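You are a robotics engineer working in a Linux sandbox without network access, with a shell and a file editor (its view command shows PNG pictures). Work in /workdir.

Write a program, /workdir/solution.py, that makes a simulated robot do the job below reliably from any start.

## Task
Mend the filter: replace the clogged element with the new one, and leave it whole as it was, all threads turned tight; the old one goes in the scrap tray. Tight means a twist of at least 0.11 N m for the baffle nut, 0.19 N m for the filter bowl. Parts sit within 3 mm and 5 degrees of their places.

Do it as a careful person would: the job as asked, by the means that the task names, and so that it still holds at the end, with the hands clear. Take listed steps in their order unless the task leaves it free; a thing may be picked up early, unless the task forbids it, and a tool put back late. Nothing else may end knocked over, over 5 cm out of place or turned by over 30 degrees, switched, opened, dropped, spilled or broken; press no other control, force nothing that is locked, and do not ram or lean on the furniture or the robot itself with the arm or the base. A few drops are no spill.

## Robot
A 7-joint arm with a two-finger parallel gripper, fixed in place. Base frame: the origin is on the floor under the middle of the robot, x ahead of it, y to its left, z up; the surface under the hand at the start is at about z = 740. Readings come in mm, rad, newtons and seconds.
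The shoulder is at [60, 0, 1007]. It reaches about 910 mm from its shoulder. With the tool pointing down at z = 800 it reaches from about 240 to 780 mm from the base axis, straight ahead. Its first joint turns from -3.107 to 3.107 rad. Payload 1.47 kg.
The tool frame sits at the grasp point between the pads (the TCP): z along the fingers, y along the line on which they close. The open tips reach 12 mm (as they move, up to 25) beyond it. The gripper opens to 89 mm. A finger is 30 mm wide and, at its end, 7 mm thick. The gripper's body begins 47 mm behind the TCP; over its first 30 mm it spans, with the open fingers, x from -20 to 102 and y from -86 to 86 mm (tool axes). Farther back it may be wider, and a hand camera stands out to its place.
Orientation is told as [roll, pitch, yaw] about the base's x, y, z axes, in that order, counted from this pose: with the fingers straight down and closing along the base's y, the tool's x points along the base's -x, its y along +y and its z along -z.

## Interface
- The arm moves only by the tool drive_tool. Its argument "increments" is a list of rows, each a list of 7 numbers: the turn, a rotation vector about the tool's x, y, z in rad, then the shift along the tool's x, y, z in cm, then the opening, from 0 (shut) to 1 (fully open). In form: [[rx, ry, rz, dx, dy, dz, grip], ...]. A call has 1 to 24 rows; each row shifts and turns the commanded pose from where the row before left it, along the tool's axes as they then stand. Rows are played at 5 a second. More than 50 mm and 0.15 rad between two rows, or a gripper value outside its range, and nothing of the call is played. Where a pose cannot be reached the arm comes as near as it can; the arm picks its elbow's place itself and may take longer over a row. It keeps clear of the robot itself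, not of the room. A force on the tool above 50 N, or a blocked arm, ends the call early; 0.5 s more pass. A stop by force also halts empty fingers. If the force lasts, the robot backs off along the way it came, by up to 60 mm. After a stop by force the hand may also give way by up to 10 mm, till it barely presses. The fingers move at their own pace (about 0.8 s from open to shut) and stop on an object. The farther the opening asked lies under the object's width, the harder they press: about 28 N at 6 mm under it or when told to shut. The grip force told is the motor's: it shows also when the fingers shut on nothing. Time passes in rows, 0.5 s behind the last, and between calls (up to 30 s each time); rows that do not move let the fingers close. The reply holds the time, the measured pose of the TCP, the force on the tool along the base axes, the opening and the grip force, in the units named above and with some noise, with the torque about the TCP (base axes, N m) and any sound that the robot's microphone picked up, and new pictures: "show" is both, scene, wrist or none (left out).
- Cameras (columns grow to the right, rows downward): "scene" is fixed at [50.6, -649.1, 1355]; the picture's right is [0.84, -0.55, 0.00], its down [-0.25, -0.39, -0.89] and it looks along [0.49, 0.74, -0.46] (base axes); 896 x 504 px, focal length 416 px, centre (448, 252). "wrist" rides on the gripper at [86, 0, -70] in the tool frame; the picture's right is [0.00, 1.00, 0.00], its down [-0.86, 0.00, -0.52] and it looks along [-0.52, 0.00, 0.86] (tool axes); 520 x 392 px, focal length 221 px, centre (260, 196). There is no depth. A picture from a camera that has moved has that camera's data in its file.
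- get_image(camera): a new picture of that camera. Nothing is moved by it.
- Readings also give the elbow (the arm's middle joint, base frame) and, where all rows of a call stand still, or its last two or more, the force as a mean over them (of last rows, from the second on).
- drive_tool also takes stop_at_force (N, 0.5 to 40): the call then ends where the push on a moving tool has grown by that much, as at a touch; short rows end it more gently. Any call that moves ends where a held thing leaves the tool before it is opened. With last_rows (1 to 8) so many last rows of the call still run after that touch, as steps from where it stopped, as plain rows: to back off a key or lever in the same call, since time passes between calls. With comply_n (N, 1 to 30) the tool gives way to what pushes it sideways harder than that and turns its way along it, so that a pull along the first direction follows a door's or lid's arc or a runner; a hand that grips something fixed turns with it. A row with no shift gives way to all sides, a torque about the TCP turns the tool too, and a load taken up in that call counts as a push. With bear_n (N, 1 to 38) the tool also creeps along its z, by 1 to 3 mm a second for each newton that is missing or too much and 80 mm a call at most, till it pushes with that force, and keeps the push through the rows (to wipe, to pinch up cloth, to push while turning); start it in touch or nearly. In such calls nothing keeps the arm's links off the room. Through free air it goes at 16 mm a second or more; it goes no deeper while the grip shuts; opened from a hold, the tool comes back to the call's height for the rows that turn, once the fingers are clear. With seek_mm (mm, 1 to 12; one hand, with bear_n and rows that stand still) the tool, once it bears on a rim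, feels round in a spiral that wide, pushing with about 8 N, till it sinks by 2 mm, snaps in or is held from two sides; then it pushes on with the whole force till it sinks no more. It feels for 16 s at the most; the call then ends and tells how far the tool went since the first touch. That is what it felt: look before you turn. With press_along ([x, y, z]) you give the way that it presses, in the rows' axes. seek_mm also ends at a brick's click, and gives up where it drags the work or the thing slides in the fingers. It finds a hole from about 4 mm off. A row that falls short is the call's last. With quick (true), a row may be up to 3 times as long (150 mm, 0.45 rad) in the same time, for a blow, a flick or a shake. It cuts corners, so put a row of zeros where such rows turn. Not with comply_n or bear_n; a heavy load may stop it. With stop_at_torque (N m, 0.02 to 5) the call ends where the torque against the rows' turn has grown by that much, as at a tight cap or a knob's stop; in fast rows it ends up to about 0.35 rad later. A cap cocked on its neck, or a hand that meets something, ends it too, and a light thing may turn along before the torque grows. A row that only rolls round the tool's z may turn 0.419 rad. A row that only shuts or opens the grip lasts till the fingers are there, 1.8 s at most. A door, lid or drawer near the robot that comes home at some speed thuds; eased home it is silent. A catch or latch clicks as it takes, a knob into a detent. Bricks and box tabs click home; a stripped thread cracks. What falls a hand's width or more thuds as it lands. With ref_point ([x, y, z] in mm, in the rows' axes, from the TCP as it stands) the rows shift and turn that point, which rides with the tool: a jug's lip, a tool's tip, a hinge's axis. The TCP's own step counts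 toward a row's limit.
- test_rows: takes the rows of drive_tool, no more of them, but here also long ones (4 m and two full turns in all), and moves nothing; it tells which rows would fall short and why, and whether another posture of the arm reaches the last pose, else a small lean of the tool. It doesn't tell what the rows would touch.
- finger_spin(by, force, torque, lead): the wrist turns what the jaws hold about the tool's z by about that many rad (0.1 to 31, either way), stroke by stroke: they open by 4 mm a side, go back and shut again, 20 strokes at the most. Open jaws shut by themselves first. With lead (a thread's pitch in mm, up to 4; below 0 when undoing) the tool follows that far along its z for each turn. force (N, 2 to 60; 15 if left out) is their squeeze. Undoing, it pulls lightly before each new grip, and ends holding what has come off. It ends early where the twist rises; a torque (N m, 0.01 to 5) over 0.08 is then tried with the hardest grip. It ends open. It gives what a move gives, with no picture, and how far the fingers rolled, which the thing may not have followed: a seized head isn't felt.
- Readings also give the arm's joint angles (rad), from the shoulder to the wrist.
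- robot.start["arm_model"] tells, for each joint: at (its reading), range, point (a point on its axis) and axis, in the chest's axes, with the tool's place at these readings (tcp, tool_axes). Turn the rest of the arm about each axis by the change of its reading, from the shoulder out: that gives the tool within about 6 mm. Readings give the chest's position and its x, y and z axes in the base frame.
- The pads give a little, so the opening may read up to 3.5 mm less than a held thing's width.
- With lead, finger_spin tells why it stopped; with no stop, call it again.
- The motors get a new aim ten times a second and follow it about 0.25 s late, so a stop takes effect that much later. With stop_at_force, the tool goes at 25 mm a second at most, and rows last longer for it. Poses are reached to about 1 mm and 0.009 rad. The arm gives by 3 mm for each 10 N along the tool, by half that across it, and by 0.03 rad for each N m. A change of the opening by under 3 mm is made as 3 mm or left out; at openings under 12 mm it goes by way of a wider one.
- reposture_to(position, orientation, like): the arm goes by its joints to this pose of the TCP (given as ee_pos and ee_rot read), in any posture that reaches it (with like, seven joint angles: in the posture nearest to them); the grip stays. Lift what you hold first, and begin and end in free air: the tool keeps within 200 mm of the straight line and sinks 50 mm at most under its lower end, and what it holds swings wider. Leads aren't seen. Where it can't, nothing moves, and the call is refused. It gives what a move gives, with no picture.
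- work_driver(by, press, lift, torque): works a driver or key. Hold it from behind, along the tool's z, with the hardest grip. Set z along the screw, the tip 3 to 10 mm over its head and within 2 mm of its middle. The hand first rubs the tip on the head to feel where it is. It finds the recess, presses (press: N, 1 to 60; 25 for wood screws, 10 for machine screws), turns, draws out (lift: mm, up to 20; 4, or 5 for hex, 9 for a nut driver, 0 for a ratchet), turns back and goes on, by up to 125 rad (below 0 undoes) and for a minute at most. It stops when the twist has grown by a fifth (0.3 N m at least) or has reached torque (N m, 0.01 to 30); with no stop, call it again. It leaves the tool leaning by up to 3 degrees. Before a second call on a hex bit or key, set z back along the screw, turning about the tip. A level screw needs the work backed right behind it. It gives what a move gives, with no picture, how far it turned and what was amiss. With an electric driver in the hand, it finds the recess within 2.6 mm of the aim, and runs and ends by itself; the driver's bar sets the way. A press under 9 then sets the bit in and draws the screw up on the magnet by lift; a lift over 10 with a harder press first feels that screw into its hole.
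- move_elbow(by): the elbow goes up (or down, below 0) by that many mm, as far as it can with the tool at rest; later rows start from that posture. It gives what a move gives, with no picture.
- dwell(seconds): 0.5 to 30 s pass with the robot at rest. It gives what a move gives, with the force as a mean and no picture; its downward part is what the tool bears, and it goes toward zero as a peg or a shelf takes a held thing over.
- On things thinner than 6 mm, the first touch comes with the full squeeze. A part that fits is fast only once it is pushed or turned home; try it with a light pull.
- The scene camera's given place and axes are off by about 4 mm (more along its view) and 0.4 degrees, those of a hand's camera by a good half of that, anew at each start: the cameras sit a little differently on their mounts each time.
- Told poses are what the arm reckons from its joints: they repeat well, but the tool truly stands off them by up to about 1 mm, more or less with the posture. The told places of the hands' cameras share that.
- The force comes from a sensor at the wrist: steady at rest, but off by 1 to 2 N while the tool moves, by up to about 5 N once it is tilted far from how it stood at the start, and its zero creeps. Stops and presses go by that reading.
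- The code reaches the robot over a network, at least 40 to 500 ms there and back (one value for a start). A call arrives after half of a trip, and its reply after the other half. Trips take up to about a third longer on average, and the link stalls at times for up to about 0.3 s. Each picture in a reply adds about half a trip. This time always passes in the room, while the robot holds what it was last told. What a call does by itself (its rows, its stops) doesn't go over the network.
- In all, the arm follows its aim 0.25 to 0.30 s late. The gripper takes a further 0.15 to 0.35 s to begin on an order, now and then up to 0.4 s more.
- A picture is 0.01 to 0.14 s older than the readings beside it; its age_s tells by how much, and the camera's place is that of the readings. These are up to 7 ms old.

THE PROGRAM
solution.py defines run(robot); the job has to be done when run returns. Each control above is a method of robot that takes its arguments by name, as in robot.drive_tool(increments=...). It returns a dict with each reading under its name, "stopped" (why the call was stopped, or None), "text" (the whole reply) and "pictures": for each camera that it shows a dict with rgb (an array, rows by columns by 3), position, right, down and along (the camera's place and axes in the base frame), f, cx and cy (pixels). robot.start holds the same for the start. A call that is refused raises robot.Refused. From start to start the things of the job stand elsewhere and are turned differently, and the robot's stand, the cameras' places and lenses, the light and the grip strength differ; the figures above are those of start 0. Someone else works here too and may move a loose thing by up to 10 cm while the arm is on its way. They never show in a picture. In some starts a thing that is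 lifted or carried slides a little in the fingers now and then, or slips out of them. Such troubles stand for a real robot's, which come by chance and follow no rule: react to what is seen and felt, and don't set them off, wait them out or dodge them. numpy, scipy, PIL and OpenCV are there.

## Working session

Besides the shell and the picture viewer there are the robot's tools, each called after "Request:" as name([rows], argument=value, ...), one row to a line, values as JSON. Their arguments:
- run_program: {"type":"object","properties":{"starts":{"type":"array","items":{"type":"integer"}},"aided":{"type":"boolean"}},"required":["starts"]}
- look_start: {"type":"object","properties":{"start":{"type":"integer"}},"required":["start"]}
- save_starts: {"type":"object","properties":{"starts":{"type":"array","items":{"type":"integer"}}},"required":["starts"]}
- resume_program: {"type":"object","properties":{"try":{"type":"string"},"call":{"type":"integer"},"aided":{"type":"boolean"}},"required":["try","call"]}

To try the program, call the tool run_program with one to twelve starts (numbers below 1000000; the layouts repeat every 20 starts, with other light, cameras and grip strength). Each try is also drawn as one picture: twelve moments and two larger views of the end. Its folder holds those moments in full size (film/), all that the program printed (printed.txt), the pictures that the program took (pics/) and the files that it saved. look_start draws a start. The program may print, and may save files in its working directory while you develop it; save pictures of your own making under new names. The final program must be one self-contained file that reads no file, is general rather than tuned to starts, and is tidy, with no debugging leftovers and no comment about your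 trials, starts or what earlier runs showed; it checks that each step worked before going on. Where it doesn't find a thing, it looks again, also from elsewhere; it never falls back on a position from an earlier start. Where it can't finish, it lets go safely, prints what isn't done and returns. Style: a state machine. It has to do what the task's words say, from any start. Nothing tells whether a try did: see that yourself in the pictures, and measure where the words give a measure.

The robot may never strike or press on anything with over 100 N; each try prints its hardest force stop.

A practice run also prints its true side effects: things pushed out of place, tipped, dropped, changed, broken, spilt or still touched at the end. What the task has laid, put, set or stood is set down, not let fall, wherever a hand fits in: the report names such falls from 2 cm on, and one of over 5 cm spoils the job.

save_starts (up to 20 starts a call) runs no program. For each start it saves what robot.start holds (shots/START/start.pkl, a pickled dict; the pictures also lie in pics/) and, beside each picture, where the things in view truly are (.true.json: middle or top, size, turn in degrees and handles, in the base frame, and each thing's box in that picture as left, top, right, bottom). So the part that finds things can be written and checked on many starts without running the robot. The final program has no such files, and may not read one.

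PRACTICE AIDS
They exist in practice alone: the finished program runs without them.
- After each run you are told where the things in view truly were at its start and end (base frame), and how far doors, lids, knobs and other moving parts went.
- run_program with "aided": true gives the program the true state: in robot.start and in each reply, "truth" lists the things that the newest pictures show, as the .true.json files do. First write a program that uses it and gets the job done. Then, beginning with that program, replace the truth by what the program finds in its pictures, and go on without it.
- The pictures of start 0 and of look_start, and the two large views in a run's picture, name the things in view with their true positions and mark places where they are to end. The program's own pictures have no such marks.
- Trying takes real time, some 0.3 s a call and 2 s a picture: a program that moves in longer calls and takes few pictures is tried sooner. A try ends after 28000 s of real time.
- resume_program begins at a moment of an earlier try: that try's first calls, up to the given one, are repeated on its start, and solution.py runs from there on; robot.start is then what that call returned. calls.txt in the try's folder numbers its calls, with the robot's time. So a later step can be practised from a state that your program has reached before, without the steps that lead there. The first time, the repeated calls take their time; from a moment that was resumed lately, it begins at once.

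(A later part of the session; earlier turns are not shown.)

Request:
run_program(starts=[500010,510011,520012,530013,540014,550015,560016,570017,580018,590019])

```text
start 500010: the program ran to its end; ended at 989 s after 244 calls; force stops 0; side effects: none; picture: runs/043_start500010/film.png
truly, at the start (base frame, mm): new element middle [608.0, 300.0, 759.0], turned -78.0 degrees; baffle nut middle [550.0, 200.0, 846.0], turned -90.0 degrees; filter bowl middle [550.0, 200.0, 838.0], turned -90.0 degrees; clogged element middle [550.0, 200.0, 819.0], turned -90.0 degrees; scrap top [447.0, 158.0, 744.0], turned -77.0 degrees; gripper finger middle [550.0, -148.0, 770.0], turned -90.0 degrees; scrap tray middle [447.0, 158.0, 755.0], turned -77.0 degrees; knurled nut middle [625.0, -145.0, 755.0], turned -90.0 degrees; arm plate middle [530.0, -270.0, 780.0], turned -87.0 degrees
truly, at the end (base frame, mm): new element middle [551.0, 200.0, 819.0], turned -83.0 degrees; baffle nut middle [550.0, 200.0, 846.0], turned -179.0 degrees; filter bowl middle [550.0, 200.0, 838.0], turned -171.0 degrees; clogged element middle [447.0, 161.0, 763.0], turned -99.0 degrees; scrap top [447.0, 158.0, 744.0], turned -77.0 degrees; scrap tray middle [447.0, 158.0, 755.0], turned -77.0 degrees
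baffle nut: it slipped out of the fingers
The filter is mended and tight, and the clogged element is in the scrap tray.

start 510011: the program ran to its end; ended at 1028 s after 237 calls; force stops 0; side effects: none; picture: runs/043_start510011/film.png
truly, at the start (base frame, mm): new element middle [584.0, 129.0, 759.0], turned 125.0 degrees; baffle nut middle [550.0, 300.0, 846.0], turned -90.0 degrees; filter bowl middle [550.0, 300.0, 838.0], turned -90.0 degrees; clogged element middle [550.0, 300.0, 819.0], turned -90.0 degrees; scrap top [545.0, 500.0, 744.0], turned -90.0 degrees
truly, at the end (base frame, mm): new element middle [550.0, 300.0, 819.0], turned -69.0 degrees; baffle nut middle [550.0, 300.0, 846.0], turned -15.0 degrees; filter bowl middle [550.0, 300.0, 838.0], turned 103.0 degrees; clogged element middle [545.0, 502.0, 763.0], turned -136.0 degrees; scrap top [545.0, 500.0, 744.0], turned -90.0 degrees; scrap tray middle [545.0, 500.0, 755.0], turned -90.0 degrees; leaflet middle [746.0, 240.0, 873.0], turned -94.0 degrees
filter bowl: it is no longer where it was
The filter is mended and tight, and the clogged element is in the scrap tray.

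start 520012: the program ran to its end; ended at 907 s after 208 calls; force stops 0; side effects: none; picture: runs/043_start520012/film.png
truly, at the start (base frame, mm): new element middle [626.0, 86.0, 759.0], turned 58.0 degrees; baffle nut middle [550.0, 150.0, 846.0], turned -90.0 degrees; filter bowl middle [550.0, 150.0, 838.0], turned -90.0 degrees; clogged element middle [550.0, 150.0, 819.0], turned -90.0 degrees; scrap top [545.0, 350.0, 744.0], turned -90.0 degrees; gripper finger middle [550.0, -198.0, 770.0], turned -90.0 degrees
truly, at the end (base frame, mm): new element middle [550.0, 150.0, 819.0], turned 111.0 degrees; baffle nut middle [550.0, 150.0, 846.0], turned 174.0 degrees; filter bowl middle [550.0, 150.0, 838.0], turned -169.0 degrees; clogged element middle [546.0, 351.0, 763.0], turned -107.0 degrees; scrap top [545.0, 350.0, 744.0], turned -90.0 degrees; scrap tray middle [545.0, 350.0, 755.0], turned -90.0 degrees; leaflet middle [796.0, 286.0, 873.0], turned -90.0 degrees
The filter is mended and tight, and the clogged element is in the scrap tray.

start 530013: the program ran to its end; ended at 903 s after 213 calls; force stops 0; side effects: none; picture: runs/043_start530013/film.png
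truly, at the start (base frame, mm): new element middle [503.0, 67.0, 759.0], turned -158.0 degrees; baffle nut middle [600.0, 250.0, 846.0], turned -90.0 degrees; filter bowl middle [600.0, 250.0, 838.0], turned -90.0 degrees; clogged element middle [600.0, 250.0, 819.0], turned -90.0 degrees; scrap top [595.0, 450.0, 744.0], turned -90.0 degrees; gripper finger middle [600.0, -98.0, 770.0], turned -90.0 degrees
truly, at the end (base frame, mm): new element middle [600.0, 250.0, 819.0], turned -141.0 degrees; baffle nut middle [600.0, 250.0, 846.0], turned -179.0 degrees; filter bowl middle [600.0, 250.0, 838.0], turned -176.0 degrees; clogged element middle [594.0, 451.0, 763.0], turned -114.0 degrees; scrap top [595.0, 450.0, 744.0], turned -90.0 degrees; scrap tray middle [595.0, 450.0, 755.0], turned -90.0 degrees
The filter is mended and tight, and the clogged element is in the scrap tray.

start 540014: the program ran to its end; ended at 955 s after 207 calls; force stops 0; side effects: none; picture: runs/043_start540014/film.png
truly, at the start (base frame, mm): new element middle [475.0, 364.0, 759.0], turned 11.0 degrees; baffle nut middle [550.0, 300.0, 846.0], turned -90.0 degrees; filter bowl middle [550.0, 300.0, 838.0], turned -90.0 degrees; clogged element middle [550.0, 300.0, 819.0], turned -90.0 degrees; scrap top [545.0, 500.0, 744.0], turned -90.0 degrees; scrap tray middle [545.0, 500.0, 755.0], turned -90.0 degrees
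truly, at the end (base frame, mm): new element middle [551.0, 300.0, 819.0], turned 18.0 degrees; baffle nut middle [550.0, 300.0, 846.0], turned -15.0 degrees; filter bowl middle [550.0, 300.0, 838.0], turned -172.0 degrees; clogged element middle [544.0, 503.0, 763.0], turned -122.0 degrees; scrap top [545.0, 500.0, 744.0], turned -90.0 degrees; scrap tray middle [545.0, 500.0, 755.0], turned -90.0 degrees; leaflet middle [881.0, 400.0, 873.0], turned -79.0 degrees
The filter is mended and tight, and the clogged element is in the scrap tray.

start 550015: the program ran to its end; ended at 912 s after 222 calls; force stops 0; side effects: none; picture: runs/043_start550015/film.png
truly, at the start (base frame, mm): new element middle [449.0, -15.0, 759.0], turned -55.0 degrees; baffle nut middle [550.0, 200.0, 846.0], turned -90.0 degrees; filter bowl middle [550.0, 200.0, 838.0], turned -90.0 degrees; clogged element middle [550.0, 200.0, 819.0], turned -90.0 degrees; scrap top [545.0, 400.0, 744.0], turned -90.0 degrees; scrap tray middle [545.0, 400.0, 755.0], turned -90.0 degrees
truly, at the end (base frame, mm): new element middle [550.0, 200.0, 819.0], turned -70.0 degrees; baffle nut middle [550.0, 200.0, 846.0], turned -5.0 degrees; filter bowl middle [550.0, 200.0, 838.0], turned -169.0 degrees; clogged element middle [543.0, 401.0, 763.0], turned -112.0 degrees; scrap top [545.0, 400.0, 744.0], turned -90.0 degrees; scrap tray middle [545.0, 400.0, 755.0], turned -90.0 degrees
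new element: it is no longer where it was
The filter is mended and tight, and the clogged element is in the scrap tray.

start 560016: the program ran to its end; ended at 918 s after 217 calls; force stops 0; side effects: none; picture: runs/043_start560016/film.png
truly, at the start (base frame, mm): new element middle [521.0, 320.0, 759.0], turned 154.0 degrees; baffle nut middle [650.0, 250.0, 846.0], turned -90.0 degrees; filter bowl middle [650.0, 250.0, 838.0], turned -90.0 degrees; clogged element middle [650.0, 250.0, 819.0], turned -90.0 degrees; scrap top [645.0, 450.0, 744.0], turned -90.0 degrees
truly, at the end (base frame, mm): new element middle [650.0, 250.0, 819.0], turned 135.0 degrees; baffle nut middle [650.0, 250.0, 846.0], turned 171.0 degrees; filter bowl middle [650.0, 250.0, 838.0], turned -176.0 degrees; clogged element middle [645.0, 450.0, 763.0], turned -107.0 degrees; scrap top [645.0, 450.0, 744.0], turned -90.0 degrees; scrap tray middle [645.0, 450.0, 755.0], turned -90.0 degrees; leaflet middle [871.0, 300.0, 873.0], turned -73.0 degrees
The filter is mended and tight, and the clogged element is in the scrap tray.

start 570017: the program ran to its end; ended at 957 s after 205 calls; force stops 0; side effects: none; picture: runs/043_start570017/film.png
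truly, at the start (base frame, mm): new element middle [382.0, 197.0, 759.0], turned -19.0 degrees; baffle nut middle [550.0, 250.0, 846.0], turned -90.0 degrees; filter bowl middle [550.0, 250.0, 838.0], turned -90.0 degrees; clogged element middle [550.0, 250.0, 819.0], turned -90.0 degrees; scrap top [545.0, 450.0, 744.0], turned -90.0 degrees; gripper finger middle [550.0, -98.0, 770.0], turned -90.0 degrees; knurled nut middle [625.0, -95.0, 755.0], turned -90.0 degrees; arm plate middle [530.0, -220.0, 780.0], turned -87.0 degrees; servo drive middle [625.0, -220.0, 764.0], turned -92.0 degrees
truly, at the end (base frame, mm): new element middle [550.0, 250.0, 819.0], turned -24.0 degrees; baffle nut middle [550.0, 250.0, 846.0], turned -21.0 degrees; filter bowl middle [550.0, 250.0, 838.0], turned -173.0 degrees; clogged element middle [545.0, 451.0, 763.0], turned -117.0 degrees; scrap top [545.0, 450.0, 744.0], turned -90.0 degrees; scrap tray middle [545.0, 450.0, 755.0], turned -90.0 degrees
The filter is mended and tight, and the clogged element is in the scrap tray.

start 580018: the program ran to its end; ended at 1030 s after 213 calls; force stops 0; side effects: none; picture: runs/043_start580018/film.png
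truly, at the start (base frame, mm): new element middle [506.0, 114.0, 759.0], turned 126.0 degrees; baffle nut middle [600.0, 250.0, 846.0], turned -90.0 degrees; filter bowl middle [600.0, 250.0, 838.0], turned -90.0 degrees; clogged element middle [600.0, 250.0, 819.0], turned -90.0 degrees; scrap top [595.0, 450.0, 744.0], turned -90.0 degrees; gripper finger middle [600.0, -98.0, 770.0], turned -90.0 degrees; arm plate middle [580.0, -220.0, 780.0], turned -87.0 degrees; knurled nut middle [675.0, -95.0, 755.0], turned -90.0 degrees
truly, at the end (base frame, mm): new element middle [600.0, 250.0, 819.0], turned 122.0 degrees; baffle nut middle [600.0, 250.0, 846.0], turned 171.0 degrees; filter bowl middle [600.0, 250.0, 838.0], turned 158.0 degrees; clogged element middle [597.0, 451.0, 763.0], turned -115.0 degrees; scrap top [595.0, 450.0, 744.0], turned -90.0 degrees; scrap tray middle [595.0, 450.0, 755.0], turned -90.0 degrees; leaflet middle [929.0, 318.0, 873.0], turned -98.0 degrees
The filter is mended and tight, and the clogged element is in the scrap tray.

start 590019: the program ran to its end; ended at 943 s after 229 calls; force stops 0; side effects: none; picture: runs/043_start590019/film.png
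truly, at the start (base frame, mm): new element middle [515.0, 89.0, 759.0], turned -104.0 degrees; baffle nut middle [600.0, 300.0, 846.0], turned -90.0 degrees; filter bowl middle [600.0, 300.0, 838.0], turned -90.0 degrees; clogged element middle [600.0, 300.0, 819.0], turned -90.0 degrees; scrap top [595.0, 500.0, 744.0], turned -90.0 degrees; gripper finger middle [600.0, -48.0, 770.0], turned -90.0 degrees
truly, at the end (base frame, mm): new element middle [600.0, 301.0, 819.0], turned -72.0 degrees; baffle nut middle [600.0, 300.0, 846.0], turned 174.0 degrees; filter bowl middle [600.0, 300.0, 838.0], turned 180.0 degrees; clogged element middle [595.0, 502.0, 763.0], turned -133.0 degrees; scrap top [595.0, 500.0, 744.0], turned -90.0 degrees; scrap tray middle [595.0, 500.0, 755.0], turned -90.0 degrees; leaflet middle [805.0, 388.0, 873.0], turned -83.0 degrees
The filter is mended and tight, and the clogged element is in the scrap tray.
```

```bash
cd /workdir; cmp solution.py runs/043_start590019/solution.py && echo same; cat runs/036_*/printed.txt runs/043_*/printed.txt | sort | uniq -c; python - <<'E'
import glob,cv2,numpy as np
ims=[]
for r in sorted(glob.glob('/workdir/runs/043_*')):
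    f=cv2.imread(r+'/film.png'); a=f[620:980,0:640]; b=cv2.resize(f[600:1000,694:1225],(478,360))
    im=cv2.resize(np.hstack([a,b]),None,fx=.7,fy=.7,interpolation=cv2.INTER_AREA); cv2.putText(im,r[-6:],(4,16),0,.6,(0,255,255),2); ims.append(im)
cv2.imwrite('/workdir/pics/ends043.png',np.vstack([np.hstack(ims[i:i+2]) for i in range(0,10,2)]))
E
```

```text
same
     20 The filter is mended and tight, and the clogged element is in the scrap tray.
      3 baffle nut: it is no longer where it was
      2 baffle nut: it slipped out of the fingers
      1 filter bowl: it is no longer where it was
      2 new element: it is no longer where it was
```

View /workdir/pics/ends043.png

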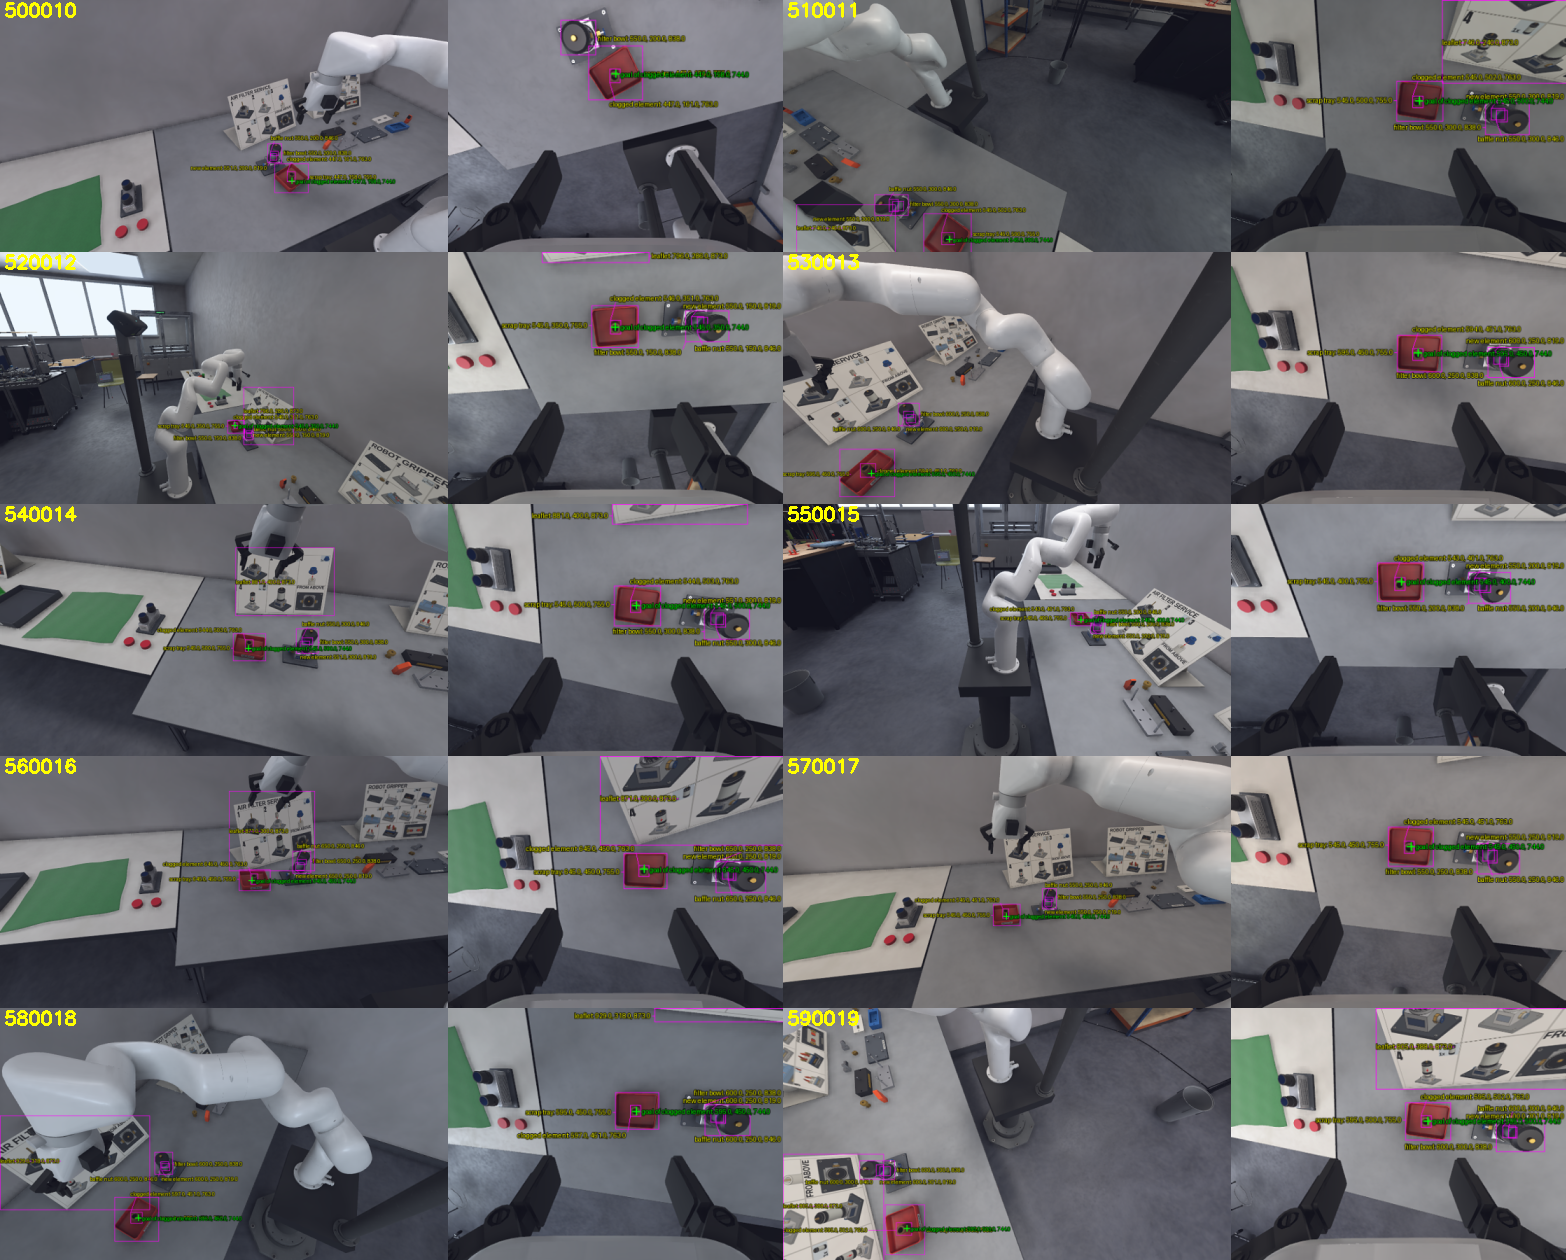

